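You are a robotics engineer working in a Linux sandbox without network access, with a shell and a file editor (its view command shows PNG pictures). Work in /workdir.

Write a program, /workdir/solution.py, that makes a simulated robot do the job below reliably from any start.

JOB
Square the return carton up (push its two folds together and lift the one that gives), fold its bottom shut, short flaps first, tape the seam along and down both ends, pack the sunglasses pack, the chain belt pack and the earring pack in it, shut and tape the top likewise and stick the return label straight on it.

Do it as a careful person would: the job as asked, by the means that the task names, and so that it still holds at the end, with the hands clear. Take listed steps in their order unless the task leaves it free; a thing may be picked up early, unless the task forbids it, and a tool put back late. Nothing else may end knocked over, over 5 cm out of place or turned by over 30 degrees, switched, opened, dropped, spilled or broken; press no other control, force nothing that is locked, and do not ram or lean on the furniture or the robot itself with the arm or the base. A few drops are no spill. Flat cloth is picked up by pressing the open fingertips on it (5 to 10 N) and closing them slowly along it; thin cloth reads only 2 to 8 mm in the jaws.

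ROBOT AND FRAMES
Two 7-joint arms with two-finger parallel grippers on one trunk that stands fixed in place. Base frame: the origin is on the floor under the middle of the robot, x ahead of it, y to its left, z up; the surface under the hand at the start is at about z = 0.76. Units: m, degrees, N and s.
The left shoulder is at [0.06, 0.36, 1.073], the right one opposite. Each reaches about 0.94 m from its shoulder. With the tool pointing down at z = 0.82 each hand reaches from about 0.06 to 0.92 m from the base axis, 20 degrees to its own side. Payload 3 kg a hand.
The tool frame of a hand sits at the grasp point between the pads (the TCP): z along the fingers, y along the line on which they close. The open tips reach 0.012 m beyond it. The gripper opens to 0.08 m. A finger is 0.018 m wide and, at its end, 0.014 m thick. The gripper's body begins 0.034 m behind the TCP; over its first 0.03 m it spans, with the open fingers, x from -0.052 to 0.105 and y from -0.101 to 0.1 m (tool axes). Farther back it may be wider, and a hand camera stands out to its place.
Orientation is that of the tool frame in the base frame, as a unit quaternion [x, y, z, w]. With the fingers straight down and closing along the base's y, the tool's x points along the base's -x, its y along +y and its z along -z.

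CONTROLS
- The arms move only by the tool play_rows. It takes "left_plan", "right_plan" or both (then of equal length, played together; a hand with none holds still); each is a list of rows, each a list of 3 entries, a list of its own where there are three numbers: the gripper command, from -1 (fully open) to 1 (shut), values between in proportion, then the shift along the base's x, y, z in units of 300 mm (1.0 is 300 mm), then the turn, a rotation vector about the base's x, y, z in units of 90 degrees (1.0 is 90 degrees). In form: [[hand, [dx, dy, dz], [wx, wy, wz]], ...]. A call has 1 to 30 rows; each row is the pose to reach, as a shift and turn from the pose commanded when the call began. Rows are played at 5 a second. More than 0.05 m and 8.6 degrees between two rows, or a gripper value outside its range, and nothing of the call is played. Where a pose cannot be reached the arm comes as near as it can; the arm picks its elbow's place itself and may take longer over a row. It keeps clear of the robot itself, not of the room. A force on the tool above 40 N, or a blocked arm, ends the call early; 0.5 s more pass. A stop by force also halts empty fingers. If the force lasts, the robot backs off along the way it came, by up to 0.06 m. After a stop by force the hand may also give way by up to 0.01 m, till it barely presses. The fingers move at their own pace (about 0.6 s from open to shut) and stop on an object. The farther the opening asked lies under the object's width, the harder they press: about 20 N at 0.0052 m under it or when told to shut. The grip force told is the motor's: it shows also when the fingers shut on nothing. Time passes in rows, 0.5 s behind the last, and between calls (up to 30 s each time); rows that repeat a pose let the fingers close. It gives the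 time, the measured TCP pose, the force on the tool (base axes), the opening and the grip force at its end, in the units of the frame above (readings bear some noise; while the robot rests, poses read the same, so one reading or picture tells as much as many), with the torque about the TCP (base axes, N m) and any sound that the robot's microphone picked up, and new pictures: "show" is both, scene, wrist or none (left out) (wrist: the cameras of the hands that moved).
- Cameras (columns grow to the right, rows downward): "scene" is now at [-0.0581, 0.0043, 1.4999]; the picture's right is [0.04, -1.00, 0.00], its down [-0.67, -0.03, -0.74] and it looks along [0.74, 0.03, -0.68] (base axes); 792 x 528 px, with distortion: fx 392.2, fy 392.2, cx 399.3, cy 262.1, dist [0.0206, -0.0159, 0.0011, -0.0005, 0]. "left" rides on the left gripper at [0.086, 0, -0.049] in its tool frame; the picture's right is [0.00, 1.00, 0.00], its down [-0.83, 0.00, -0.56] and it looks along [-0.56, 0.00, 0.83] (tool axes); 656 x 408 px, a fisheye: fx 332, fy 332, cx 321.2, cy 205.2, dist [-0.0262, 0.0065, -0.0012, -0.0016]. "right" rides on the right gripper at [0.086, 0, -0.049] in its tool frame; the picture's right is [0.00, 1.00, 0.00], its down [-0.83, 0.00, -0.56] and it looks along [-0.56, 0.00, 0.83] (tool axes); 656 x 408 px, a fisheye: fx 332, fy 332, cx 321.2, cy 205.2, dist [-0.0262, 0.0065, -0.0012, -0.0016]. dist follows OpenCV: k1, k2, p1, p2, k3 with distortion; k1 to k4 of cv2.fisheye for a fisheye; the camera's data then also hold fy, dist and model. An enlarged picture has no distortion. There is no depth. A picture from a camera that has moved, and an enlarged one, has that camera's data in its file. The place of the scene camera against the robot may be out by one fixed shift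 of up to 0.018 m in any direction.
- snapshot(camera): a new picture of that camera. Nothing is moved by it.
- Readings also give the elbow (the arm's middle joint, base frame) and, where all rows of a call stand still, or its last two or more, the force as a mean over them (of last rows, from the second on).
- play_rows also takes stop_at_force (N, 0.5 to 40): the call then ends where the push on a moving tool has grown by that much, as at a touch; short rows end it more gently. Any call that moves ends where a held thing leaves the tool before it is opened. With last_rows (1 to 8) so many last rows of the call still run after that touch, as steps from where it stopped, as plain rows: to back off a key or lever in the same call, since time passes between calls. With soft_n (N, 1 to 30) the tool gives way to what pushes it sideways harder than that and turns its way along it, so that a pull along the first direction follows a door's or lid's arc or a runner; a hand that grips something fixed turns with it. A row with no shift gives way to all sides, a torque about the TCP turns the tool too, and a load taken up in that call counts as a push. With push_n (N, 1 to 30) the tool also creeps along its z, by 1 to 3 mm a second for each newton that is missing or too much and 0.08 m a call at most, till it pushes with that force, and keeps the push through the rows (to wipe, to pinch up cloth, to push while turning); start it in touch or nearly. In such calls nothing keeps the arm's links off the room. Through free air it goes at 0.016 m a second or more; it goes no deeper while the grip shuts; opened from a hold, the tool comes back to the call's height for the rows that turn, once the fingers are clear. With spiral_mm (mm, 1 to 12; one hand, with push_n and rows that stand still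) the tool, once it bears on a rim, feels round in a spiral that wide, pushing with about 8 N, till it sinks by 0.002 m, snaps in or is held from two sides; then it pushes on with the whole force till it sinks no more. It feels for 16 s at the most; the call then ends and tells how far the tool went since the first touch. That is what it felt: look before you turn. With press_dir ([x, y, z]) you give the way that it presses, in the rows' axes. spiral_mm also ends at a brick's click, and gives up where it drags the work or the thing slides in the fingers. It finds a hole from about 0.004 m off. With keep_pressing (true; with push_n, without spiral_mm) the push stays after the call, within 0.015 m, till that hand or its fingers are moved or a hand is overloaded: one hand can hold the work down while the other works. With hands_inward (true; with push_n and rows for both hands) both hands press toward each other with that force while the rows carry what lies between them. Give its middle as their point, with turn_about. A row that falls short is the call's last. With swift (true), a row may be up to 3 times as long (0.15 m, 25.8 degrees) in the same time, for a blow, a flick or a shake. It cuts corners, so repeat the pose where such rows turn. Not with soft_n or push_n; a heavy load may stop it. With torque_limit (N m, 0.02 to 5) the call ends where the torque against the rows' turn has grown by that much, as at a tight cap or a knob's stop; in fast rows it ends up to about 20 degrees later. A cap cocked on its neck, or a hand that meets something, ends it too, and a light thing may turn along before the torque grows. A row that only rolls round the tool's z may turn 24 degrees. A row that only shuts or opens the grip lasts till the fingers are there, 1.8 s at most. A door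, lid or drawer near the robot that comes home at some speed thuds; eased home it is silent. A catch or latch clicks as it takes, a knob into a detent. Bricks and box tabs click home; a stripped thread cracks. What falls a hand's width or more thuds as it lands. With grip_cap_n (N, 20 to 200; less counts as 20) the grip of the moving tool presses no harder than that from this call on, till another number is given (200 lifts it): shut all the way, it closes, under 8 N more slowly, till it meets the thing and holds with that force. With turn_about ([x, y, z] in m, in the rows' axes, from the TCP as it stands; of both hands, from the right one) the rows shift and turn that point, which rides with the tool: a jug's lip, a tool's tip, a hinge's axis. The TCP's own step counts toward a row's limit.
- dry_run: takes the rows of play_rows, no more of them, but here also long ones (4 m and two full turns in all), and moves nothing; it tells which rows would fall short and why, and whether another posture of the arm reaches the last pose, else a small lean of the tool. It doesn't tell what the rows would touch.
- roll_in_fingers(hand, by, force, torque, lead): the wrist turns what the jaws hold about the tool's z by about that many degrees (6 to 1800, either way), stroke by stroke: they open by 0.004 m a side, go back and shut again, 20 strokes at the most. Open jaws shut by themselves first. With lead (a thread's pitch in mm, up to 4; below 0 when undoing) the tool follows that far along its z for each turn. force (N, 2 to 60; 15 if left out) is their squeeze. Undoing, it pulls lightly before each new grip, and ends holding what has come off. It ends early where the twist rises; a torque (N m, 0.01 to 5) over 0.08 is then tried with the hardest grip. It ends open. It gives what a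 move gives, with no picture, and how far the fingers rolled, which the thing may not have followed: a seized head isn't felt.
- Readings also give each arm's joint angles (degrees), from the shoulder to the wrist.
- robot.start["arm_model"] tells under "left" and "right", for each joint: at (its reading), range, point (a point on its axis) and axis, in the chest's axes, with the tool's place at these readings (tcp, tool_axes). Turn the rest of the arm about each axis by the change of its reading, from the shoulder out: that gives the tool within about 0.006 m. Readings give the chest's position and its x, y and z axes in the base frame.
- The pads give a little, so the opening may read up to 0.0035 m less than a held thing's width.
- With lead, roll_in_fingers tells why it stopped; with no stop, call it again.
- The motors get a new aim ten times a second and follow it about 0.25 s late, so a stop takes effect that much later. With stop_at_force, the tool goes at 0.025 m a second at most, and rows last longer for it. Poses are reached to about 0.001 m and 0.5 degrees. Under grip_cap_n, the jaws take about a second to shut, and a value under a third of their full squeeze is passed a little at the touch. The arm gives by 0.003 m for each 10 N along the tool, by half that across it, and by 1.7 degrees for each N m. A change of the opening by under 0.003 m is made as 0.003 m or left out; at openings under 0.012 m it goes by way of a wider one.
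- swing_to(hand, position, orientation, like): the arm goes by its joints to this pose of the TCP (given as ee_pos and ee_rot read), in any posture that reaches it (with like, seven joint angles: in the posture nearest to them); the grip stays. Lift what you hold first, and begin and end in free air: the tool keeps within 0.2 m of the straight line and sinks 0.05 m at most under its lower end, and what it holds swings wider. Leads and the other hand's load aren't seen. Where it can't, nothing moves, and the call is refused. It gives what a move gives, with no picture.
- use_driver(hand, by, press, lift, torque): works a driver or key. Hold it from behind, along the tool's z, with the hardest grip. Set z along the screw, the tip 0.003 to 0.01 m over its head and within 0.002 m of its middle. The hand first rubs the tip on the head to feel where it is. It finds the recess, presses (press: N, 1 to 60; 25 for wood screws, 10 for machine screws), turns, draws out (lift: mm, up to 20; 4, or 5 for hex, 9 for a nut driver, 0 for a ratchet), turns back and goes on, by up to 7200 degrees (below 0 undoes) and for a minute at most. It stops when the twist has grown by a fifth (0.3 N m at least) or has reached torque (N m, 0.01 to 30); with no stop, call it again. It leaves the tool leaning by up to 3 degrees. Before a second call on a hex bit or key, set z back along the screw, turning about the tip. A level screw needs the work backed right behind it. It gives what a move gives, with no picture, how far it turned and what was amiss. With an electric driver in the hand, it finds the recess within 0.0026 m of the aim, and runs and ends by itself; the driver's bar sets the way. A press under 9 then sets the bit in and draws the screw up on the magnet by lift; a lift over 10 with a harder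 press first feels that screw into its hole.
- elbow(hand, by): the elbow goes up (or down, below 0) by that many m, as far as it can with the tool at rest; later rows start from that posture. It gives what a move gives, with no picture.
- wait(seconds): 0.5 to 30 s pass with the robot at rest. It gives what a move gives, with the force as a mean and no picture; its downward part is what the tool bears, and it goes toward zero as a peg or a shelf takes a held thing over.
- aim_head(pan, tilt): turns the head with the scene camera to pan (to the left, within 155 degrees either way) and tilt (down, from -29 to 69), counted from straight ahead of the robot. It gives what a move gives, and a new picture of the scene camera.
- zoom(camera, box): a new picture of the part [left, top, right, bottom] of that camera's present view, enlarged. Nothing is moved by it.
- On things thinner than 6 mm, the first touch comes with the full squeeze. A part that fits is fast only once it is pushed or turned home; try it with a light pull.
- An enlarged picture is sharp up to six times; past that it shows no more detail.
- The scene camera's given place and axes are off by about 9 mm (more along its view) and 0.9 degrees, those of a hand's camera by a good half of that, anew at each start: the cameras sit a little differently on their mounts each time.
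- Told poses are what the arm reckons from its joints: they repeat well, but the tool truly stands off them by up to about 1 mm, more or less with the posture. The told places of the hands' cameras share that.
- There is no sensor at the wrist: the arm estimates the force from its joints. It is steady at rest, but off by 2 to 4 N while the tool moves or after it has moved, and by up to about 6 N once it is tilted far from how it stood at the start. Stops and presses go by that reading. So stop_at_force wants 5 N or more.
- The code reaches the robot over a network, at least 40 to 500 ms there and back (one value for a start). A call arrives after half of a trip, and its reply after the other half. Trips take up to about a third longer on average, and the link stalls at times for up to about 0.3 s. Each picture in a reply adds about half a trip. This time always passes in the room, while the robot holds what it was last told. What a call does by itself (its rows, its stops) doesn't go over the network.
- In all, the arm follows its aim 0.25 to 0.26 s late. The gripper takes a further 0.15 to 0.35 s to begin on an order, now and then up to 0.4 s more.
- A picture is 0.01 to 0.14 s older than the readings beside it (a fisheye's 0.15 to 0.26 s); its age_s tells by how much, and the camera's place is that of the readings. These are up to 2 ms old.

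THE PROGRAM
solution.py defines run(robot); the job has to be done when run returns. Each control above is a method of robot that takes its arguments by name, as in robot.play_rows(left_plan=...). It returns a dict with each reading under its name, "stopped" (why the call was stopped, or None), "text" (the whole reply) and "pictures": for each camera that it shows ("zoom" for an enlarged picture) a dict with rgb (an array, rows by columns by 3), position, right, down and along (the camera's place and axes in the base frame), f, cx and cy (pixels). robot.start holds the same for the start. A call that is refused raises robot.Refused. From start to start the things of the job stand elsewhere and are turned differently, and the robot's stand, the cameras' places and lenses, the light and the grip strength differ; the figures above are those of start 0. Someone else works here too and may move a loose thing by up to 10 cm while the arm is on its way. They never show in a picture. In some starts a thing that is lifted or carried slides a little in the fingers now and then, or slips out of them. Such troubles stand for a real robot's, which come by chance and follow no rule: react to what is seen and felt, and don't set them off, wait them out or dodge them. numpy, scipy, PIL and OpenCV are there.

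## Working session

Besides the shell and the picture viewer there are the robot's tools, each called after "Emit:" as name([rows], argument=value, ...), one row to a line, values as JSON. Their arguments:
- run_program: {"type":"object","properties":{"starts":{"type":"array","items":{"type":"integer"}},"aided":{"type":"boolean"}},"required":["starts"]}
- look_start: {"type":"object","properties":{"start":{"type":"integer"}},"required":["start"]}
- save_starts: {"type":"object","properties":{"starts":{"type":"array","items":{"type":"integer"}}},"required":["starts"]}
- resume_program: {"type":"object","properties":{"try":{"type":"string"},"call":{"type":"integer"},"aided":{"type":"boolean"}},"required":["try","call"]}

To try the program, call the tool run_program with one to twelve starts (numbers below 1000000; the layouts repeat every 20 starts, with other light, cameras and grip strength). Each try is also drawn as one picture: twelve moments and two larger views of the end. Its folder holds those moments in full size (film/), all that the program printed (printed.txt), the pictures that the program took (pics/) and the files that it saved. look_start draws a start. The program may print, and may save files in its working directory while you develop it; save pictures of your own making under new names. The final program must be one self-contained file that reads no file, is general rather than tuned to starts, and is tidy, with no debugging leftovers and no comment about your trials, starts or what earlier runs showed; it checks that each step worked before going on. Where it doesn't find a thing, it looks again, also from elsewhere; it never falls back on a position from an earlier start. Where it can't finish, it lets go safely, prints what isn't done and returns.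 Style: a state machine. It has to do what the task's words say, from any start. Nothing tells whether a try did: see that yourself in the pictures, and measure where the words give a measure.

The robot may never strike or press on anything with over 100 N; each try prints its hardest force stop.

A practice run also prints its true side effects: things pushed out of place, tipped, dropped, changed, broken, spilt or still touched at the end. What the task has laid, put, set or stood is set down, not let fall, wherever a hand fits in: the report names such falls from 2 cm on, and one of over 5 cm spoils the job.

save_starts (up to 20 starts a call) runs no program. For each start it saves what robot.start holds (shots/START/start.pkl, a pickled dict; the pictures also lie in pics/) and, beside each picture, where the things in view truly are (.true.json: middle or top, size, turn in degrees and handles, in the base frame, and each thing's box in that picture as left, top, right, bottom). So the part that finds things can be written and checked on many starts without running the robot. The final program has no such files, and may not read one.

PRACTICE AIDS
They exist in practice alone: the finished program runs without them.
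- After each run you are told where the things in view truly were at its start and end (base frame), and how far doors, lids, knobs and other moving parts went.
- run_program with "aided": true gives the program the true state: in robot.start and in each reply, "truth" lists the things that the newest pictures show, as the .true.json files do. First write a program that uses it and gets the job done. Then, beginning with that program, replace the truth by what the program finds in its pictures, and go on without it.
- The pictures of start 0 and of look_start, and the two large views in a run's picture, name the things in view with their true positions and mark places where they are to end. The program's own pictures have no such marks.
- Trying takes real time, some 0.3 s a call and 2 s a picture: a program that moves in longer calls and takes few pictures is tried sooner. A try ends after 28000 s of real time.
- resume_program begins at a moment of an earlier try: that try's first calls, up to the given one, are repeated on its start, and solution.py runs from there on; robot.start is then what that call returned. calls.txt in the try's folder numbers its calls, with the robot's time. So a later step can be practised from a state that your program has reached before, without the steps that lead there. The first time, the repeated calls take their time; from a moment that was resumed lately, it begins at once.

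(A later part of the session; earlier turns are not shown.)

View /workdir/pics/b.png

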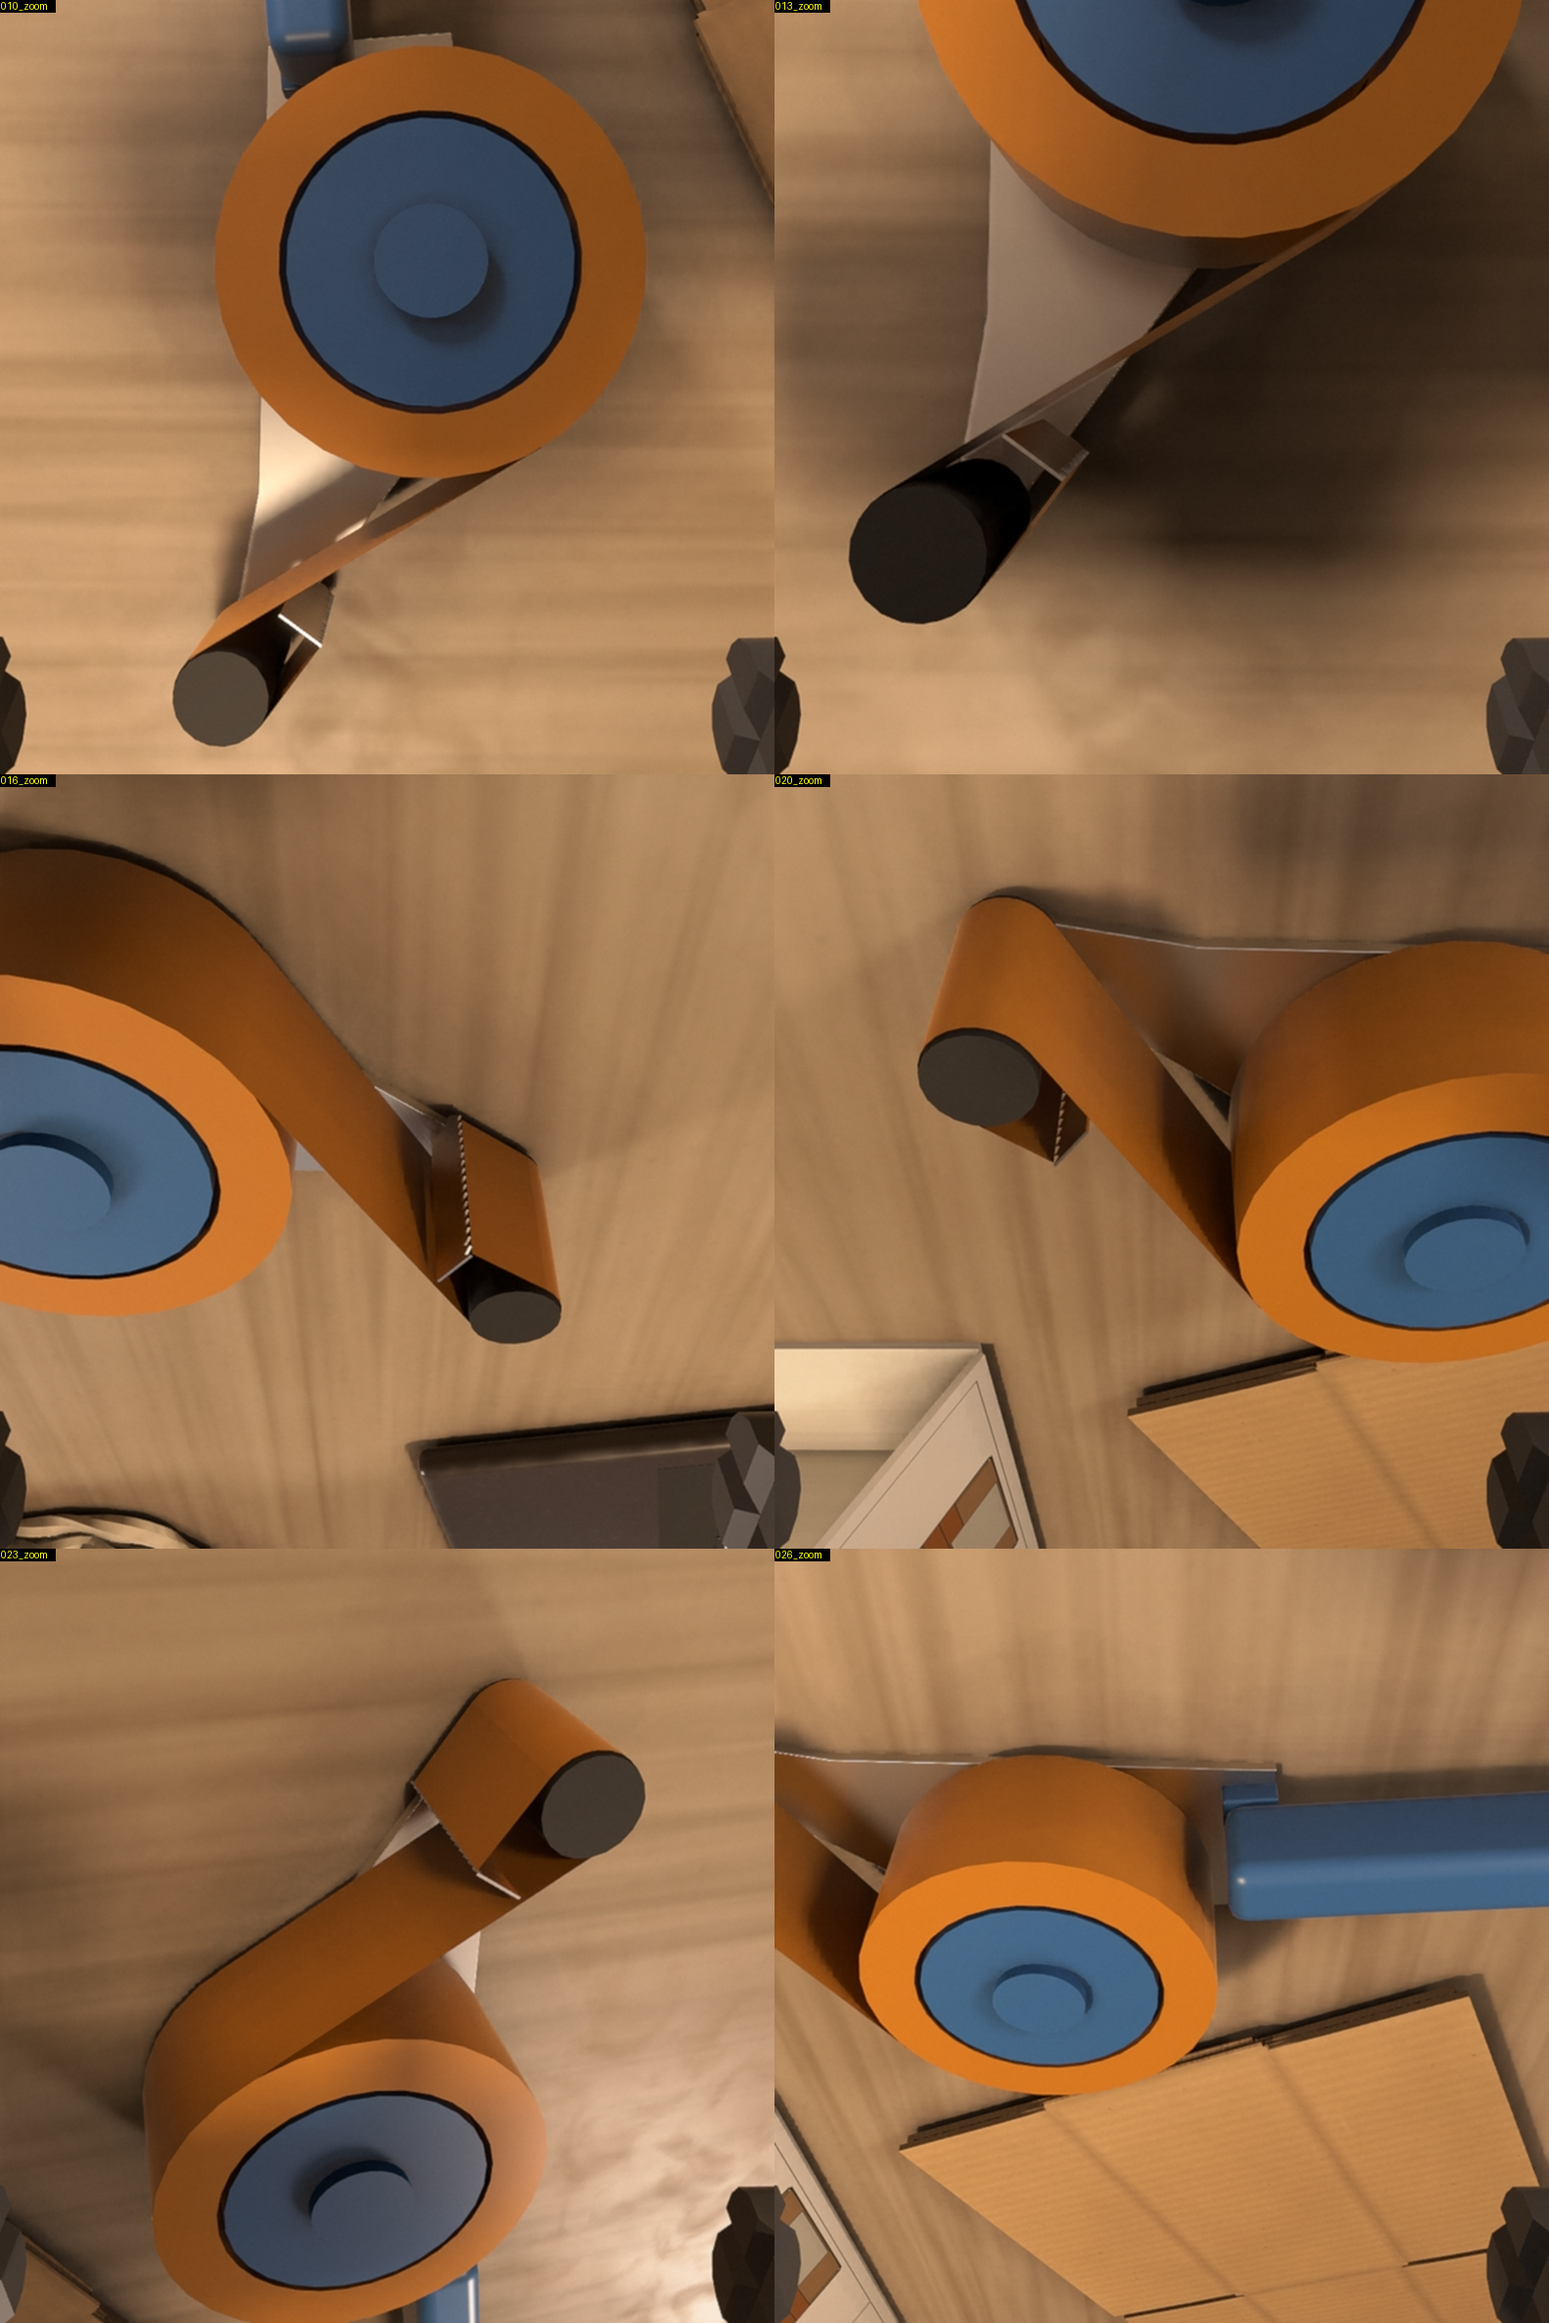

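View /workdir/pics/a.png

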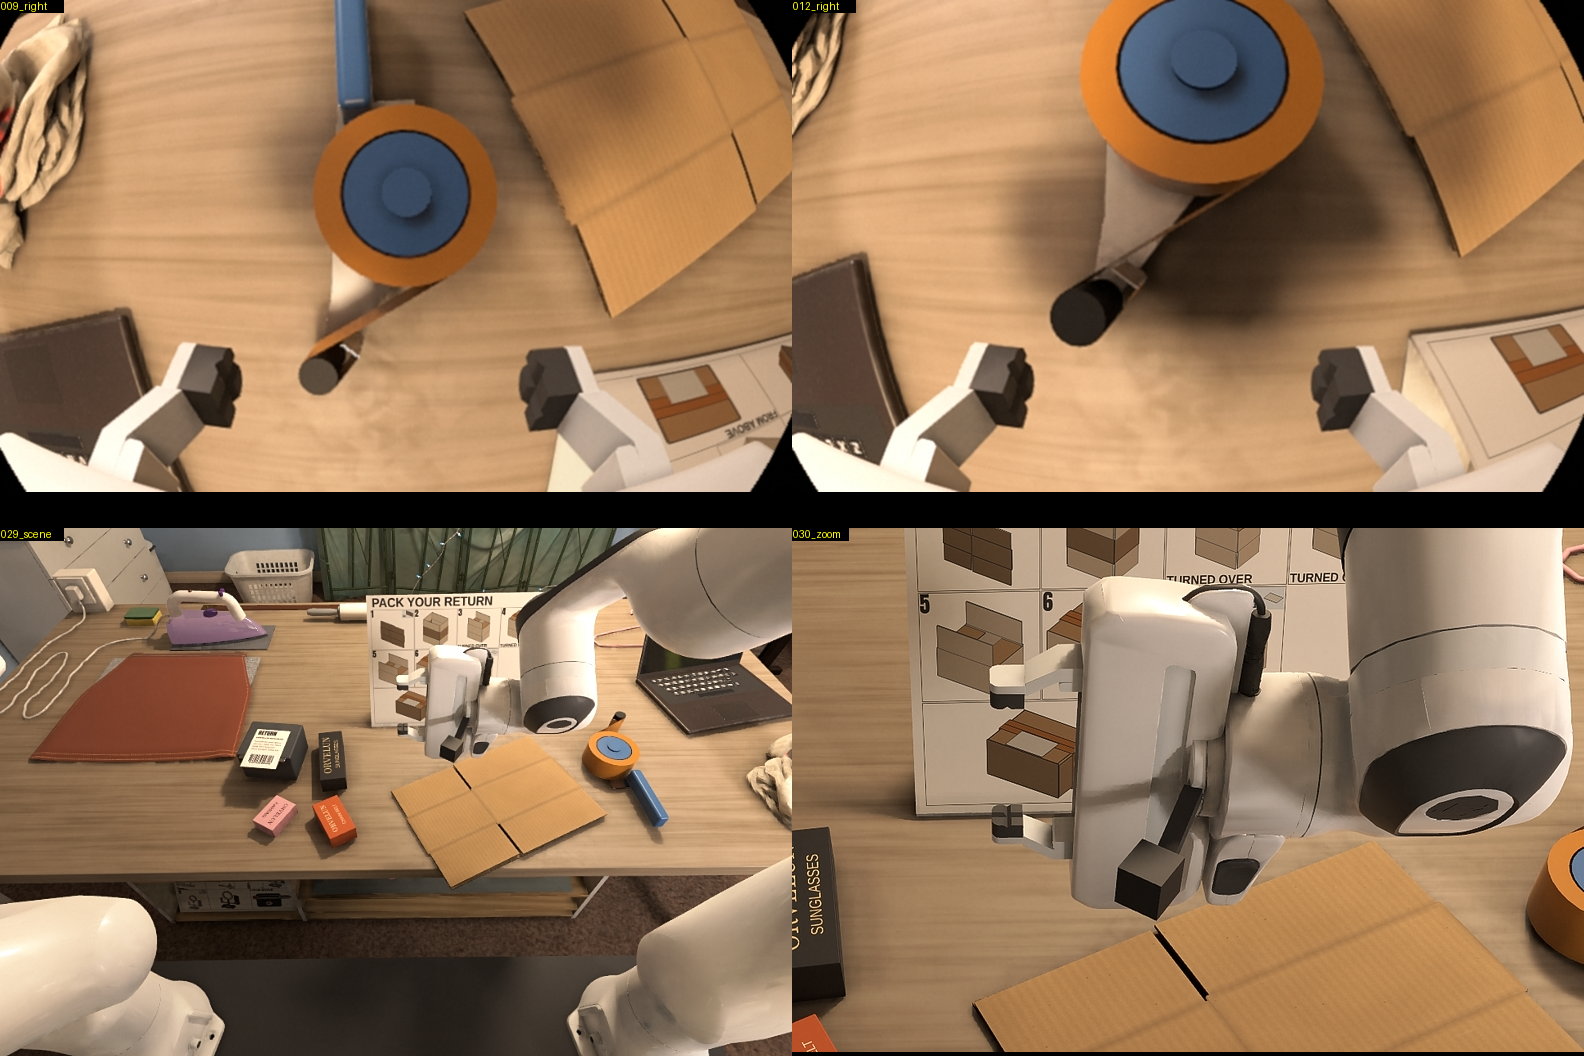

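```bash
cd /workdir; cat > dev/base.py <<'E'
import math
import cv2
import numpy as np
from scipy.spatial.transform import Rotation as Rot

X, Y, Z = np.eye(3)
TABLE = 0.76
SIDES = ("left", "right")


def unit(v):
    v = np.array(v, float)
    return v / np.linalg.norm(v)


def turn(axis, degrees):
    return Rot.from_rotvec(unit(axis) * math.radians(degrees)).as_matrix()


def axes(z, y=None, x=None):
    z = unit(z)
    if y is not None:
        y = unit(np.array(y, float) - z * np.dot(y, z))
        return np.stack([np.cross(y, z), y, z], 1)
    x = unit(np.array(x, float) - z * np.dot(x, z))
    return np.stack([x, np.cross(z, x), z], 1)


class Pose:
    def __init__(self, p, R=None):
        self.p = np.array(p, float)
        self.R = np.eye(3) if R is None else np.array(R, float)

    def __mul__(self, other):
        if isinstance(other, Pose):
            return Pose(self.p + self.R @ other.p, self.R @ other.R)
        return self.p + np.asarray(other, float) @ self.R.T

    def inv(self):
        return Pose(-self.R.T @ self.p, self.R.T)

    def shifted(self, d):
        return Pose(self.p + np.asarray(d, float), self.R)

    def turned(self, axis, degrees, about=None):
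        T = turn(axis, degrees)
        c = self.p if about is None else np.asarray(about, float)
        return Pose(c + T @ (self.p - c), T @ self.R)

    def gap(self, other):
        return (float(np.linalg.norm(other.p - self.p)),
                math.degrees(Rot.from_matrix(other.R @ self.R.T).magnitude()))

    def toward(self, other, s):
        w = Rot.from_matrix(other.R @ self.R.T).as_rotvec()
        return Pose(self.p + s * (other.p - self.p), Rot.from_rotvec(s * w).as_matrix() @ self.R)

    def quat(self):
        return [float(a) for a in Rot.from_matrix(self.R).as_quat()]


class Arms:
    def __init__(self, robot):
        self.robot = robot
        self.last = robot.start
        self.aim = {}
        self.gap = {}
        for h in SIDES:
            self.aim[h] = self.pose(h)
            self.gap[h] = min(0.08, self.last[h + "_opening"] + 0.0004)

    def pose(self, h):
        return Pose(self.last[h + "_ee_pos"], Rot.from_quat(self.last[h + "_ee_rot"]).as_matrix())

    def force(self, h):
        return np.array(self.last[h + "_ft_force"], float)

    def opening(self, h):
        return self.last[h + "_opening"]

    def sync(self, *hands):
        for h in hands or SIDES:
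            self.aim[h] = self.pose(h)

    def swing(self, h, pose, like=None):
        kw = {} if like is None else {"like": [float(a) for a in like]}
        self.last = self.robot.swing_to(hand=h, position=[float(a) for a in pose.p], orientation=pose.quat(), **kw)
        self.sync(h)
        return self.last

    def move(self, left=None, right=None, step=0.04, spin=7.5, grip=None, hold=0, **options):
        ways = {h: (w if isinstance(w, list) else [w]) for h, w in zip(SIDES, (left, right)) if w is not None}
        for h, g in (grip or {}).items():
            self.gap[h] = g
            ways.setdefault(h, [self.aim[h]])
        legs = max(len(w) for w in ways.values())
        rows = {h: [] for h in ways}
        at = {h: self.aim[h] for h in ways}
        for i in range(legs):
            goal = {h: w[min(i, len(w) - 1)] for h, w in ways.items()}
            gaps = [at[h].gap(goal[h]) for h in ways]
            n = max(1, *(math.ceil(max(d / step, a / spin) - 1e-6) for d, a in gaps))
            for h in ways:
                rows[h] += [at[h].toward(goal[h], (k + 1) / n) for k in range(n)]
            at = goal
        for h in ways:
            rows[h] += [rows[h][-1]] * hold
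        count = len(next(iter(rows.values())))
        calls = math.ceil(count / 30)
        for c in range(calls):
            part = slice(c * count // calls, (c + 1) * count // calls)
            plans = {h + "_plan": [self.row(h, q) for q in rows[h][part]] for h in ways}
            self.last = self.robot.play_rows(**plans, **options)
            if self.last["stopped"]:
                self.sync(*ways)
                return False
            for h in ways:
                self.aim[h] = rows[h][part][-1]
        return True

    def row(self, h, q):
        w = Rot.from_matrix(q.R @ self.aim[h].R.T).as_rotvec() / (math.pi / 2)
        return [float(np.clip(1 - self.gap[h] / 0.04, -1, 1)),
                [float(a) for a in (q.p - self.aim[h].p) / 0.3], [float(a) for a in w]]
E
cat > dev/dbg.py <<'E'

import time as _time
_T0 = _time.time()
def tr(r):
    return {t['name'].replace('return carton ', ''): t for t in r.get('truth') or []}
def rep(A, tag, r=None):
    r = r or A.last
    f = lambda v, n=3: '[' + ' '.join(f'{a:.{n}f}' for a in v) + ']'
    s = f"{tag} t={r['time']} rt={_time.time()-_T0:.0f}"
    for h in SIDES:
        s += f" | {h[0]} {f(r[h+'_ee_pos'])} F{f(r[h+'_ft_force'],1)} o{r[h+'_opening']:.4f}"
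    if r['stopped']: s += ' STOP ' + str(r['stopped'])
    ex = [l for l in r['text'].split('\n') if not l.startswith(('time', 'left_', 'right_', 'chest', 'head'))]
    print(s, *ex)
def angles(robot, cam='scene'):
    r = robot.snapshot(camera=cam)
    T = tr(r)
    c = T.get('return carton')
    print('    ', c and (c['centre'], c['yaw'], c['tilt']), {k.replace(' flap','').replace('bottom','b').replace('top','t'): t['now'] for k, t in T.items() if 'now' in t})
    return T
E
cat > dev/e1.py <<'E'
def run(robot):
    A=Arms(robot)
    T=tr(robot.start)
    c=T['return carton']
    C=Pose([c['centre'][0],c['centre'][1],TABLE],turn(Z,c['yaw']))
    cx,cy,cz=C.R.T
    def hand(side,x,z,tilt):
        s=1 if side=='left' else -1
        zz=s*cx*math.sin(math.radians(tilt))-Z*math.cos(math.radians(tilt))
        R=axes(zz,x=-s*cx)
        return Pose(C*[x,0,z]-0.012*zz,R)
    L=hand('left',-0.11-0.022,0.004,10); Rr=hand('right',0.27+0.022,0.004,10)
    A.move(L.shifted([0,0,0.12]),Rr.shifted([0,0,0.12]),grip={'left':0.05,'right':0.05}); rep(A,'above')
    print(A.last['text'])
    A.move(L,Rr,step=0.02,hold=2); rep(A,'down'); A.sync()
    for h,d in (('left',cx),('right',-cx)):
        A.move(**{h:A.aim[h].shifted(d*0.008)},step=0.004); rep(A,'in')
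    for i in range(7):
        A.move(A.aim['left'].shifted(cx*0.0015),A.aim['right'].shifted(-cx*0.0015),hold=2); rep(A,'in')
        if abs(A.force('right')@cx)>10: break
    angles(robot)
    piv=C*[0.109,0,0.002]
    R0=A.aim['right']; tip=R0*[-0.009,0,0.012]
    for a in (3,6,10,20,30,45,60,70):
        q=Pose(tip).turned(cy,-a,piv).p
        A.move(right=R0.shifted(q-tip),step=0.01,hold=2); rep(A,f'lift {a}')
        angles(robot)
    A.move(right=A.aim['right'].shifted(cx*0.03),step=0.01,hold=2); rep(A,'back'); angles(robot)
    A.move(right=A.aim['right'].shifted(cx*0.06+Z*0.03),step=0.01,hold=2); rep(A,'back'); angles(robot)
    A.move(A.aim['left'].shifted(-cx*0.02+Z*0.1),A.aim['right'].shifted(cx*0.03+Z*0.1),step=0.02,hold=2); rep(A,'back'); angles(robot)
    robot.wait(seconds=3); T=angles(robot)
    print(T)
E
cat dev/base.py dev/dbg.py dev/e1.py > solution.py
```

```text
(no output)
```

Emit:
run_program(starts=[4], aided=true)

```text
start 4: the program ran to its end; ended at 54 s after 36 calls; force stops 1, the hardest at 45 N; side effects: none; picture: runs/004_start4/film.png
truly, at the start (base frame, m): return carton middle [0.576, -0.169, 0.762], turned -93.0 degrees; sunglasses pack middle [0.717, 0.073, 0.78], turned -89.0 degrees; return carton inside top [0.531, -0.167, 0.843], turned -93.0 degrees; chain belt pack middle [0.533, 0.075, 0.778], turned 137.0 degrees; earring pack middle [0.537, 0.192, 0.774], turned -92.0 degrees; return label middle [0.673, 0.253, 0.835], turned -119.0 degrees; return carton back wall middle [0.567, -0.329, 0.771], turned to 178.0 degrees (shut 90.0, open 0.0); return carton back top flap middle [0.659, -0.334, 0.771], turned to 0.0 degrees (shut 90.0, open 0.0); return carton back bottom flap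 middle [0.476, -0.324, 0.771], turned to 0.0 degrees (shut 90.0, open 0.0); return carton right bottom flap middle [0.478, -0.354, 0.765], turned to -0.0 degrees (shut 90.0, open 0.0); return carton front top flap middle [0.667, -0.174, 0.762], turned to 0.0 degrees (shut 90.0, open 0.0); return carton left wall middle [0.577, -0.139, 0.768], turned to 2.0 degrees (shut 90.0, open 0.0); blue tape gun middle [0.654, -0.563, 0.789], turned 19.0 degrees; return carton front bottom flap middle [0.484, -0.164, 0.762], turned to 0.0 degrees (shut 90.0, open 0.0); return carton left top flap middle [0.664, -0.144, 0.768], turned to 0.0 degrees (shut 90.0, open 0.0); return carton left bottom flap middle [0.49, -0.135, 0.768], turned to 0.0 degrees (shut 90.0, open 0.0)
truly, at the end (base frame, m): return carton middle [0.578, -0.161, 0.762], turned -93.0 degrees; sunglasses pack middle [0.717, 0.073, 0.78], turned -89.0 degrees; return carton inside top [0.534, -0.159, 0.844], turned -93.0 degrees; chain belt pack middle [0.533, 0.075, 0.778], turned 137.0 degrees; earring pack middle [0.537, 0.192, 0.774], turned -92.0 degrees; return label middle [0.673, 0.253, 0.835], turned -119.0 degrees; return carton left wall middle [0.58, -0.131, 0.768], turned to 2.0 degrees (shut 90.0, open 0.0); return carton left bottom flap middle [0.493, -0.126, 0.768], turned to 0.3 degrees (shut 90.0, open 0.0); return carton left top flap middle [0.667, -0.137, 0.768], turned to 0.3 degrees (shut 90.0, open 0.0); return carton front bottom flap middle [0.487, -0.156, 0.762], turned to -0.0 degrees (shut 90.0, open 0.0); return carton front top flap middle [0.669, -0.167, 0.762], turned to -0.0 degrees (shut 90.0, open 0.0); label feeder middle [0.695, 0.241, 0.797], turned -119.0 degrees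; blue tape gun middle [0.654, -0.563, 0.789], turned 19.0 degrees; return carton right wall middle [0.567, -0.351, 0.765], turned to 2.0 degrees (shut 90.0, open 0.0); return carton back wall middle [0.568, -0.321, 0.771], turned to 178.0 degrees (shut 90.0, open 0.0); return carton right top flap middle [0.654, -0.356, 0.765], turned to -0.0 degrees (shut 90.0, open 0.0)
truly, parts that move: return carton back wall turns from 90 (shut) to 0 (open) degrees: 178 at the start, 177.7 to 178 on the way, 178 at the end; return carton back top flap turns from 90 (shut) to 0 (open) degrees: 0 at the start, 0 to 0.4 on the way, 0.4 at the end; return carton back bottom flap turns from 90 (shut) to 0 (open) degrees: 0 at the start, 0 to 0.4 on the way, 0.4 at the end; return carton right bottom flap turns from 90 (shut) to 0 (open) degrees: -0 at the start, -0 to -0 on the way, 0 at the end; return carton front top flap turns from 90 (shut) to 0 (open) degrees: 0 at the start, 0 to 0 on the way, -0 at the end; return carton left wall turns from 90 (shut) to 0 (open) degrees: 2 at the start, 2 to 2.3 on the way, 2 at the end; return carton front bottom flap turns from 90 (shut) to 0 (open) degrees: 0 at the start, 0 to 0 on the way, -0 at the end; return carton left top flap turns from 90 (shut) to 0 (open) degrees: 0 at the start, 0 to 0.3 on the way, 0.3 at the end
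size': [0.052, 0.075, 0.028], 'yaw': -92.0, 'tilt': 0, 'foot_top_z': [0.76, 0.788]}, 'return label': {'name': 'return label', 'centre': [0.673, 0.253, 0.835], 'size': [0.076, 0.114, 0.0], 'yaw': -119.0, 'tilt': 0, 'foot_top_z': [0.834, 0.836]}, 'left wall': {'name': 'return carton left wall', 'centre': [0.58, -0.131, 0.768], 'moves': 'turns', 'axis': [-1.0, 0.06, 0.0], 'pivot': [0.575, -0.211, 0.769], 'now': 2.0, 'shut_open': [90.0, 0.0]}, 'left bottom flap': {'name': 'return carton left bottom flap', 'centre': [0.493, -0.126, 0.768], 'handles': [[0.459, -0.15, 0.769]], 'moves': 'turns', 'axis': [-0.06, -1.0, 0.03], 'pivot': [0.533, -0.128, 0.768], 'now': 0.3, 'shut_open': [90.0, 0.0]}, 'left top flap': {'name': 'return carton left top flap', 'centre': [0.667, -0.137, 0.768], 'handles': [[0.699, -0.139, 0.768]], 'moves': 'turns', 'axis': [0.06, 1.0, -0.03], 'pivot': [0.627, -0.134, 0.768], 'now': 0.3, 'shut_open': [90.0, 0.0]}, 'front bottom flap': {'name': 'return carton front bottom flap', 'centre': [0.487, -0.156, 0.762], 'handles': [[0.457, -0.118, 0.762]], 'moves': 'turns', 'axis': [0.06, 1.0, 0.0], 'pivot': [0.528, -0.158, 0.762], 'now': -0.0, 'shut_open': [90.0, 0.0]}, 'front top flap': {'name': 'return carton front top flap', 'centre': [0.669, -0.167, 0.762], 'handles': [[0.701, -0.169, 0.762]], 'moves': 'turns', 'axis': [-0.06, -1.0, 0.0], 'pivot': [0.629, -0.164, 0.762], 'now': -0.0, 'shut_open': [90.0, 0.0]}, 'label feeder': {'name': 'label feeder', 'centre': [0.695, 0.241, 0.797], 'size': [0.12, 0.118, 0.075], 'yaw': -119.0, 'tilt': 0, 'foot_top_z': [0.76, 0.835]}, 'blue tape gun': {'name': 'blue tape gun', 'centre': [0.654, -0.563, 0.789], 'size': [0.307, 0.125, 0.058], 'yaw': 19.0, 'tilt': 0, 'foot_top_z': [0.76, 0.818], 'handles': [[0.572, -0.609, 0.789]]},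 'back wall': {'name': 'return carton back wall', 'centre': [0.568, -0.321, 0.771], 'moves': 'turns', 'axis': [-1.0, 0.06, 0.0], 'pivot': [0.562, -0.431, 0.769], 'now': 178.0, 'shut_open': [90.0, 0.0]}, 'back top flap': {'name': 'return carton back top flap', 'centre': [0.66, -0.326, 0.771], 'handles': [[0.692, -0.328, 0.771]], 'moves': 'turns', 'axis': [0.06, 1.0, 0.0], 'pivot': [0.619, -0.324, 0.771], 'now': 0.4, 'shut_open': [90.0, 0.0]}, 'back bottom flap': {'name': 'return carton back bottom flap', 'centre': [0.477, -0.315, 0.771], 'handles': [[0.443, -0.349, 0.771]], 'moves': 'turns', 'axis': [-0.06, -1.0, 0.0], 'pivot': [0.518, -0.318, 0.771], 'now': 0.4, 'shut_open': [90.0, 0.0]}}
```

```bash
cd /workdir; head -n -1 runs/004_start4/printed.txt | cut -c1-260
```

```text
above t=3.4 rt=2 | l [0.583 -0.035 0.897] F[-1.8 0.0 -1.2] o0.0501 | r [0.561 -0.462 0.896] F[-0.5 0.1 1.7] o0.0501 left joints allow a turn about the tool's z of: [180.0, -200.0] right joints allow a turn about the tool's z of: [240.0, -100.0]
time: 3.4
left_ee_pos: [0.5827, -0.0351, 0.8969]
left_ee_rot: [0.724, 0.684, -0.063, 0.058]
left_ft_force: [-1.8, 0.0, -1.2]
left_ft_torque: [-0.04, -0.21, 0.0]
left_opening: 0.0501
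left_gripper_force: 0.1
left_joint angles: [19.1, 29.6, 17.8, 107.5, -0.5, 39.0, -58.6]
left_elbow: [0.2639, 0.2631, 1.3089]
right_ee_pos: [0.5607, -0.4624, 0.896]
right_ee_rot: [-0.687, 0.721, 0.06, 0.063]
right_ft_force: [-0.5, 0.1, 1.7]
right_ft_torque: [-0.02, 0.06, 0.03]
right_opening: 0.0501
right_gripper_force: 0.0
right_joint angles: [-7.8, 10.8, -5.6, 133.2, 17.4, 39.2, -114.4]
right_elbow: [0.1981, -0.387, 1.368]
left joints allow a turn about the tool's z of: [180.0, -200.0]
right joints allow a turn about the tool's z of: [240.0, -100.0]
chest position: [-0.0003, 0.0004, 1.073]
chest axes: [[1.0, 0.0, 0.0003], [0.0, 1.0, -0.0002], [-0.0003, 0.0002, 1.0]]
head pan, tilt: [-1.6, 46.7]
down t=5.9 rt=4 | l [0.583 -0.035 0.776] F[1.3 3.0 0.7] o0.0501 | r [0.561 -0.462 0.776] F[-1.0 0.4 0.2] o0.0501 left joints allow a turn about the tool's z of: [180.0, -210.0] right joints allow a turn about the tool's z of: [270.0, -150.0]
in t=7.2 rt=5 | l [0.583 -0.043 0.776] F[0.5 3.4 1.1] o0.0501 | r [0.561 -0.462 0.776] F[-1.1 0.3 0.2] o0.0501 left joints allow a turn about the tool's z of: [180.0, -210.0]
in t=8.6 rt=6 | l [0.583 -0.043 0.776] F[0.6 3.3 1.1] o0.0501 | r [0.561 -0.454 0.776] F[-0.4 0.4 0.1] o0.0501 right joints allow a turn about the tool's z of: [260.0, -150.0]
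in t=10.1 rt=7 | l [0.583 -0.044 0.776] F[0.9 2.8 0.5] o0.0501 | r [0.561 -0.453 0.776] F[-0.5 -0.2 0.3] o0.0501 left joints allow a turn about the tool's z of: [180.0, -210.0] right joints allow a turn about the tool's z of: [260.0, -150.0]
in t=11.6 rt=8 | l [0.583 -0.046 0.776] F[1.0 2.4 0.7] o0.0501 | r [0.561 -0.452 0.776] F[-1.4 -0.2 0.9] o0.0501 left joints allow a turn about the tool's z of: [180.0, -210.0] right joints allow a turn about the tool's z of: [260.0, -150.0]
in t=13.2 rt=9 | l [0.583 -0.047 0.776] F[0.6 2.5 0.2] o0.0501 | r [0.561 -0.450 0.776] F[-1.5 -0.4 0.5] o0.0501 left joints allow a turn about the tool's z of: [180.0, -210.0] right joints allow a turn about the tool's z of: [260.0, -150.0]
in t=14.7 rt=11 | l [0.582 -0.048 0.775] F[0.7 3.6 0.3] o0.0501 | r [0.561 -0.449 0.776] F[-1.5 -1.6 0.7] o0.0501 left joints allow a turn about the tool's z of: [180.0, -210.0] right joints allow a turn about the tool's z of: [260.0, -150.0]
in t=16.3 rt=13 | l [0.583 -0.049 0.775] F[0.8 7.1 0.1] o0.0501 | r [0.561 -0.449 0.776] F[-1.0 -4.6 0.7] o0.0501 left joints allow a turn about the tool's z of: [180.0, -210.0] right joints allow a turn about the tool's z of: [260.0, -150.0]
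in t=17.8 rt=15 | l [0.583 -0.049 0.775] F[0.9 9.3 -0.1] o0.0501 | r [0.561 -0.448 0.776] F[-0.8 -5.9 -0.6] o0.0501 left joints allow a turn about the tool's z of: [180.0, -210.0] right joints allow a turn about the tool's z of: [260.0, -150.0]
in t=19.3 rt=17 | l [0.584 -0.049 0.775] F[0.3 11.9 1.8] o0.0501 | r [0.561 -0.449 0.776] F[-1.0 -10.7 -0.6] o0.0501 left joints allow a turn about the tool's z of: [180.0, -210.0] right joints allow a turn about the tool's z of: [260.0, -150.0]
     ([0.577, -0.17, 0.762], -93.0, 0) {'left wall': 2.0, 'back wall': 178.0, 'left b': 0.0, 'left t': 0.0, 'back t': 0.0, 'front b': 0.0, 'back b': 0.0, 'front t': 0.0}
lift 3 t=21.6 rt=20 | l [0.584 -0.049 0.775] F[0.5 12.2 1.9] o0.0501 | r [0.562 -0.448 0.785] F[0.0 -10.0 -1.3] o0.0501 right joints allow a turn about the tool's z of: [260.0, -150.0]
     ([0.577, -0.169, 0.765], -93.0, 2) {'left wall': 2.1, 'back wall': 177.9, 'left b': 0.0, 'left t': 0.0, 'back t': 0.0, 'front b': 0.0, 'front t': 0.0, 'back b': 0.0}
lift 6 t=23.8 rt=24 | l [0.584 -0.049 0.775] F[0.6 13.1 2.2] o0.0501 | r [0.561 -0.448 0.792] F[-1.7 -12.6 -0.5] o0.0501 right joints allow a turn about the tool's z of: [260.0, -150.0]
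     ([0.577, -0.169, 0.767], -93.0, 3) {'left wall': 2.1, 'back wall': 177.9, 'left b': 0.0, 'left t': 0.0, 'front b': 0.0, 'back t': 0.0, 'front t': 0.0, 'back b': 0.0}
lift 10 t=26.2 rt=28 | l [0.584 -0.049 0.775] F[0.9 14.0 1.9] o0.0501 | r [0.562 -0.447 0.804] F[-1.9 -13.7 -0.5] o0.0501 right joints allow a turn about the tool's z of: [260.0, -150.0]
     ([0.577, -0.168, 0.77], -93.0, 4) {'left wall': 2.1, 'back wall': 177.9, 'left b': 0.0, 'left t': 0.0, 'right b': -0.0, 'front b': 0.0, 'front t': 0.0, 'back t': 0.0, 'back b': 0.0}
lift 20 t=28.8 rt=32 | l [0.584 -0.046 0.775] F[0.6 17.5 1.5] o0.0501 | r [0.563 -0.441 0.831] F[-1.8 -18.3 2.1] o0.0501 right joints allow a turn about the tool's z of: [260.0, -150.0]
     ([0.577, -0.166, 0.778], -93.0, 8) {'left wall': 2.2, 'back wall': 177.8, 'left b': 0.0, 'left t': 0.0, 'right b': -0.0, 'front b': 0.0, 'front t': 0.0, 'back t': 0.0, 'back b': 0.0}
lift 30 t=31.4 rt=36 | l [0.585 -0.043 0.775] F[-0.8 25.3 1.9] o0.0501 | r [0.563 -0.433 0.857] F[-1.5 -26.5 5.2] o0.0501 right joints allow a turn about the tool's z of: [260.0, -100.0]
     ([0.578, -0.161, 0.785], -93.0, 13) {'left wall': 2.3, 'back wall': 177.7, 'left b': 0.0, 'left t': 0.0, 'right b': -0.0, 'front b': 0.0, 'front t': 0.0, 'back t': 0.0, 'back b': 0.0}
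lift 45 t=33.8 rt=40 | l [0.585 -0.040 0.775] F[-0.2 0.1 0.9] o0.0501 | r [0.564 -0.422 0.878] F[-0.9 0.9 1.3] o0.0501 STOP stopped in row 5 (right hand): the force on the tool passed its limit at 45 N (the readings are from after the stop); the commanded pose
     ([0.578, -0.161, 0.762], -93.0, 0) {'left wall': 2.0, 'left t': 0.3, 'left b': 0.3, 'back wall': 178.0, 'front t': -0.0, 'front b': -0.0, 'back t': 0.4, 'back b': 0.4}
lift 60 t=37.2 rt=42 | l [0.586 -0.039 0.775] F[-0.8 -0.4 1.5] o0.0501 | r [0.567 -0.364 0.910] F[-1.4 1.8 -0.1] o0.0501 right joints allow a turn about the tool's z of: [220.0, -110.0] stops so far: 1, the hardest at 45 N
     ([0.578, -0.161, 0.762], -93.0, 0) {'left wall': 2.0, 'left t': 0.3, 'left b': 0.3, 'back wall': 178.0, 'front t': -0.0, 'front b': -0.0, 'back t': 0.4, 'back b': 0.4}
lift 70 t=39.8 rt=45 | l [0.586 -0.039 0.775] F[-0.8 -0.4 1.3] o0.0501 | r [0.568 -0.340 0.920] F[-0.5 -0.2 -0.1] o0.0501 right joints allow a turn about the tool's z of: [220.0, -110.0] stops so far: 1, the hardest at 45 N
     ([0.578, -0.161, 0.762], -93.0, 0) {'left wall': 2.0, 'left t': 0.3, 'left b': 0.3, 'back wall': 178.0, 'front t': -0.0, 'front b': -0.0, 'back t': 0.4, 'back b': 0.4}
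back t=42.4 rt=47 | l [0.586 -0.039 0.775] F[-0.8 -0.4 1.4] o0.0501 | r [0.566 -0.369 0.920] F[-1.0 1.6 0.8] o0.0501 right joints allow a turn about the tool's z of: [220.0, -100.0] stops so far: 1, the hardest at 45 N
     ([0.578, -0.161, 0.762], -93.0, 0) {'left wall': 2.0, 'left t': 0.3, 'left b': 0.3, 'front t': -0.0, 'front b': -0.0, 'back wall': 178.0, 'back t': 0.4, 'back b': 0.4}
back t=45.8 rt=50 | l [0.586 -0.039 0.775] F[-0.8 -0.4 1.3] o0.0501 | r [0.563 -0.429 0.950] F[0.0 0.7 -1.2] o0.0501 right joints allow a turn about the tool's z of: [220.0, -100.0] stops so far: 1, the hardest at 45 N
     ([0.578, -0.161, 0.762], -93.0, 0) {'left wall': 2.0, 'left t': 0.3, 'left b': 0.3, 'front t': -0.0, 'front b': -0.0, 'back wall': 178.0, 'back t': 0.4, 'back b': 0.4}
back t=49.0 rt=52 | l [0.587 -0.019 0.875] F[-1.7 0.5 0.7] o0.0501 | r [0.561 -0.459 1.050] F[-1.1 1.7 0.5] o0.0501 left joints allow a turn about the tool's z of: [180.0, -210.0] right joints allow a turn about the tool's z of: [220.0, -100.0] stops so far: 1
     ([0.578, -0.161, 0.762], -93.0, 0) {'left wall': 2.0, 'left b': 0.3, 'left t': 0.3, 'front b': -0.0, 'front t': -0.0, 'back wall': 178.0, 'back t': 0.4, 'back b': 0.4}
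     ([0.578, -0.161, 0.762], -93.0, 0) {'left wall': 2.0, 'left b': 0.3, 'left t': 0.3, 'front b': -0.0, 'front t': -0.0, 'back wall': 178.0, 'back t': 0.4, 'back b': 0.4}
```

```bash
cd /workdir; sed -i "s/ex = \[l for l in r\['text'\].split('\\\\n') if not l.startswith(('time', 'left_', 'right_', 'chest', 'head'))\]/ex = [l for l in r['text'].split('\\\\n') if not l.startswith(('time', 'left_', 'right_', 'chest', 'head', 'left joints', 'right joints', 'stops so', 'stopped in'))]/" dev/dbg.py; grep "ex =" dev/dbg.py
cat > dev/e1.py <<'E'
def run(robot):
    A=Arms(robot)
    T=tr(robot.start)
    first=True
    for tl,zl,trr,zr in ((0,0.0015,0,0.0015),(6,0.0025,10,0.0075),(0,0.0015,25,0.005),(-8,0.0025,-8,0.0025),(25,0.005,25,0.005)):
        print('== trial',tl,zl,trr,zr)
        c=T['return carton']
        C=Pose([c['centre'][0],c['centre'][1],TABLE],turn(Z,c['yaw']))
        cx,cy,cz=C.R.T
        def hand(side,x,z,tilt):
            s=1 if side=='left' else -1
            zz=s*cx*math.sin(math.radians(tilt))-Z*math.cos(math.radians(tilt))
            R=axes(zz,x=-s*cx)
            return Pose(C*[x,0,z]-0.012*zz,R)
        L=hand('left',-0.11-0.02,zl,tl); Rr=hand('right',0.27+0.02,zr,trr)
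        if first: A.move(L.shifted([0,0,0.1]),Rr.shifted([0,0,0.1]),grip={'left':0.04,'right':0.04})
        first=False
        A.move([L.shifted(Z*0.03),L],[Rr.shifted(Z*0.03),Rr],step=0.02,hold=2); rep(A,'down')
        A.move(L.shifted(cx*0.01),Rr.shifted(-cx*0.01),step=0.004,hold=2); rep(A,'in')
        for i in range(14):
            A.move(A.aim['left'].shifted(cx*0.002),A.aim['right'].shifted(-cx*0.002),hold=2); rep(A,'in')
            f=abs(A.force('right')@cx)
            if f>15 or i==13:
                T=angles(robot)
            if f>30 or A.last['stopped']: break
        A.move(A.aim['left'].shifted(-cx*0.025),A.aim['right'].shifted(cx*0.025),step=0.01)
        A.move(A.aim['left'].shifted(Z*0.04),A.aim['right'].shifted(Z*0.04),step=0.02); A.sync()
        T=angles(robot)
E
cat dev/base.py dev/dbg.py dev/e1.py > solution.py
```

```text
    ex = [l for l in r['text'].split('\n') if not l.startswith(('time', 'left_', 'right_', 'chest', 'head', 'left joints', 'right joints', 'stops so', 'stopped in'))]
```

Emit:
run_program(starts=[4], aided=true)

```text
start 4: the program ran to its end; ended at 128 s after 94 calls; force stops 0; side effects: none; picture: runs/005_start4/film.png
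truly, at the start (base frame, m): return carton middle [0.576, -0.169, 0.762], turned -93.0 degrees; sunglasses pack middle [0.717, 0.073, 0.78], turned -89.0 degrees; return carton inside top [0.531, -0.167, 0.843], turned -93.0 degrees; chain belt pack middle [0.533, 0.075, 0.778], turned 137.0 degrees; earring pack middle [0.537, 0.192, 0.774], turned -92.0 degrees; return label middle [0.673, 0.253, 0.835], turned -119.0 degrees; return carton back wall middle [0.567, -0.329, 0.771], turned to 178.0 degrees (shut 90.0, open 0.0); return carton back top flap middle [0.659, -0.334, 0.771], turned to 0.0 degrees (shut 90.0, open 0.0); return carton back bottom flap middle [0.476, -0.324, 0.771], turned to 0.0 degrees (shut 90.0, open 0.0); return carton right bottom flap middle [0.478, -0.354, 0.765], turned to -0.0 degrees (shut 90.0, open 0.0); return carton front top flap middle [0.667, -0.174, 0.762], turned to 0.0 degrees (shut 90.0, open 0.0); return carton left wall middle [0.577, -0.139, 0.768], turned to 2.0 degrees (shut 90.0, open 0.0); blue tape gun middle [0.654, -0.563, 0.789], turned 19.0 degrees; return carton front bottom flap middle [0.484, -0.164, 0.762], turned to 0.0 degrees (shut 90.0, open 0.0); return carton left top flap middle [0.664, -0.144, 0.768], turned to 0.0 degrees (shut 90.0, open 0.0); return carton left bottom flap middle [0.49, -0.135, 0.768], turned to 0.0 degrees (shut 90.0, open 0.0)
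truly, at the end (base frame, m): return carton middle [0.574, -0.16, 0.762], turned -93.0 degrees; sunglasses pack middle [0.717, 0.073, 0.78], turned -89.0 degrees; return carton inside top [0.53, -0.158, 0.843], turned -93.0 degrees; chain belt pack middle [0.531, 0.077, 0.778], turned 139.0 degrees; earring pack middle [0.537, 0.192, 0.774], turned -92.0 degrees; return label middle [0.673, 0.253, 0.835], turned -119.0 degrees; return carton left wall middle [0.576, -0.13, 0.768], turned to 2.0 degrees (shut 90.0, open 0.0); return carton right wall middle [0.566, -0.35, 0.765], turned to 2.0 degrees (shut 90.0, open 0.0); return carton left top flap middle [0.663, -0.134, 0.768], turned to 0.0 degrees (shut 90.0, open 0.0); return carton left bottom flap middle [0.489, -0.126, 0.768], turned to 0.0 degrees (shut 90.0, open 0.0); return carton back wall middle [0.567, -0.32, 0.771], turned to 178.0 degrees (shut 90.0, open 0.0); return carton right bottom flap middle [0.478, -0.346, 0.765], turned to 0.0 degrees (shut 90.0, open 0.0); return carton right top flap middle [0.653, -0.354, 0.765], turned to -0.0 degrees (shut 90.0, open 0.0); return carton front top flap middle [0.666, -0.164, 0.762], turned to 0.0 degrees (shut 90.0, open 0.0); return carton front bottom flap middle [0.483, -0.156, 0.762], turned to 0.1 degrees (shut 90.0, open 0.0); blue tape gun middle [0.656, -0.569, 0.789], turned 17.0 degrees
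truly, parts that move: return carton back wall turns from 90 (shut) to 0 (open) degrees: 178 at the start, 177 to 178 on the way, 178 at the end; return carton back top flap turns from 90 (shut) to 0 (open) degrees: 0 at the start, 0 to 0 on the way, 0 at the end; return carton back bottom flap turns from 90 (shut) to 0 (open) degrees: 0 at the start, 0 to 0 on the way, 0 at the end; return carton right bottom flap turns from 90 (shut) to 0 (open) degrees: -0 at the start, -0 to -0 on the way, 0 at the end; return carton front top flap turns from 90 (shut) to 0 (open) degrees: 0 at the start, 0 to 0 on the way, 0 at the end; return carton left wall turns from 90 (shut) to 0 (open) degrees: 2 at the start, 2 to 3.1 on the way, 2 at the end; return carton front bottom flap turns from 90 (shut) to 0 (open) degrees: 0 at the start, 0 to 0.1 on the way, 0.1 at the end; return carton left top flap turns from 90 (shut) to 0 (open) degrees: 0 at the start, 0 to 0 on the way, 0 at the end
-1.3 2.7 1.8] o0.0400 | r [0.559 -0.451 0.776] F[-1.4 -0.3 2.2] o0.0400
in t=105.5 rt=215 | l [0.581 -0.048 0.776] F[-1.1 2.6 1.7] o0.0400 | r [0.559 -0.449 0.776] F[-1.5 -0.3 2.3] o0.0400
in t=107.1 rt=218 | l [0.581 -0.049 0.777] F[-0.7 5.3 2.7] o0.0400 | r [0.559 -0.449 0.776] F[-1.3 -3.5 1.6] o0.0400
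in t=108.6 rt=221 | l [0.581 -0.050 0.777] F[-0.7 9.0 4.4] o0.0400 | r [0.559 -0.448 0.777] F[-0.1 -6.0 0.9] o0.0400
in t=110.1 rt=224 | l [0.582 -0.050 0.778] F[-0.5 11.6 6.1] o0.0400 | r [0.560 -0.448 0.777] F[-0.7 -8.0 -0.5] o0.0400
in t=111.7 rt=228 | l [0.582 -0.052 0.778] F[-1.2 14.1 6.9] o0.0400 | r [0.560 -0.447 0.777] F[-1.6 -12.0 1.1] o0.0400
in t=113.2 rt=231 | l [0.583 -0.052 0.779] F[-1.1 16.8 8.3] o0.0400 | r [0.560 -0.446 0.777] F[-1.7 -14.7 1.1] o0.0400
in t=114.7 rt=234 | l [0.583 -0.053 0.779] F[-2.2 19.5 9.8] o0.0400 | r [0.560 -0.446 0.778] F[-1.9 -18.7 1.2] o0.0400
     ([0.575, -0.165, 0.762], -93.0, 0) {'left wall': 2.1, 'left t': 0.0, 'left b': 0.0, 'back wall': 177.9, 'right b': 0.0, 'front t': 0.0, 'front b': 0.1, 'back b': 0.0, 'back t': 0.0}
in t=116.9 rt=240 | l [0.583 -0.054 0.780] F[-1.1 22.0 10.6] o0.0400 | r [0.560 -0.446 0.778] F[-1.9 -22.2 0.5] o0.0400
     ([0.575, -0.165, 0.762], -93.0, 0) {'left wall': 2.7, 'left t': 0.0, 'left b': 0.0, 'back wall': 177.3, 'right b': 0.0, 'front t': 0.0, 'front b': 0.1, 'back t': 0.0, 'back b': 0.0}
in t=119.1 rt=245 | l [0.583 -0.054 0.780] F[-2.5 25.9 12.7] o0.0400 | r [0.560 -0.446 0.778] F[-2.7 -24.6 1.4] o0.0399
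     ([0.575, -0.164, 0.762], -93.0, 0) {'left wall': 2.7, 'left t': 0.0, 'left b': 0.0, 'back wall': 177.3, 'right b': 0.0, 'front t': 0.0, 'front b': 0.1, 'back t': 0.0, 'back b': 0.0}
in t=121.3 rt=251 | l [0.584 -0.056 0.781] F[-0.3 26.2 12.4] o0.0400 | r [0.561 -0.446 0.779] F[-2.2 -27.8 1.4] o0.0400
     ([0.576, -0.164, 0.762], -93.0, 0) {'left wall': 2.9, 'left t': 0.0, 'left b': 0.0, 'back wall': 177.2, 'right b': 0.0, 'front t': 0.0, 'front b': 0.1, 'back t': 0.0, 'back b': 0.0}
in t=123.5 rt=256 | l [0.584 -0.057 0.781] F[-2.2 29.8 14.5] o0.0400 | r [0.560 -0.445 0.779] F[-2.5 -30.9 0.9] o0.0400
     ([0.576, -0.164, 0.762], -93.0, 0) {'left wall': 3.1, 'left t': 0.0, 'left b': 0.0, 'back wall': 177.0, 'right b': 0.0, 'front t': 0.0, 'front b': 0.1, 'back t': 0.0, 'back b': 0.0}
     ([0.574, -0.16, 0.762], -93.0, 0) {'left wall': 2.0, 'left t': 0.0, 'left b': 0.0, 'back wall': 178.0, 'right b': 0.0, 'front t': 0.0, 'front b': 0.1, 'back b': 0.0, 'back t': 0.0}
```

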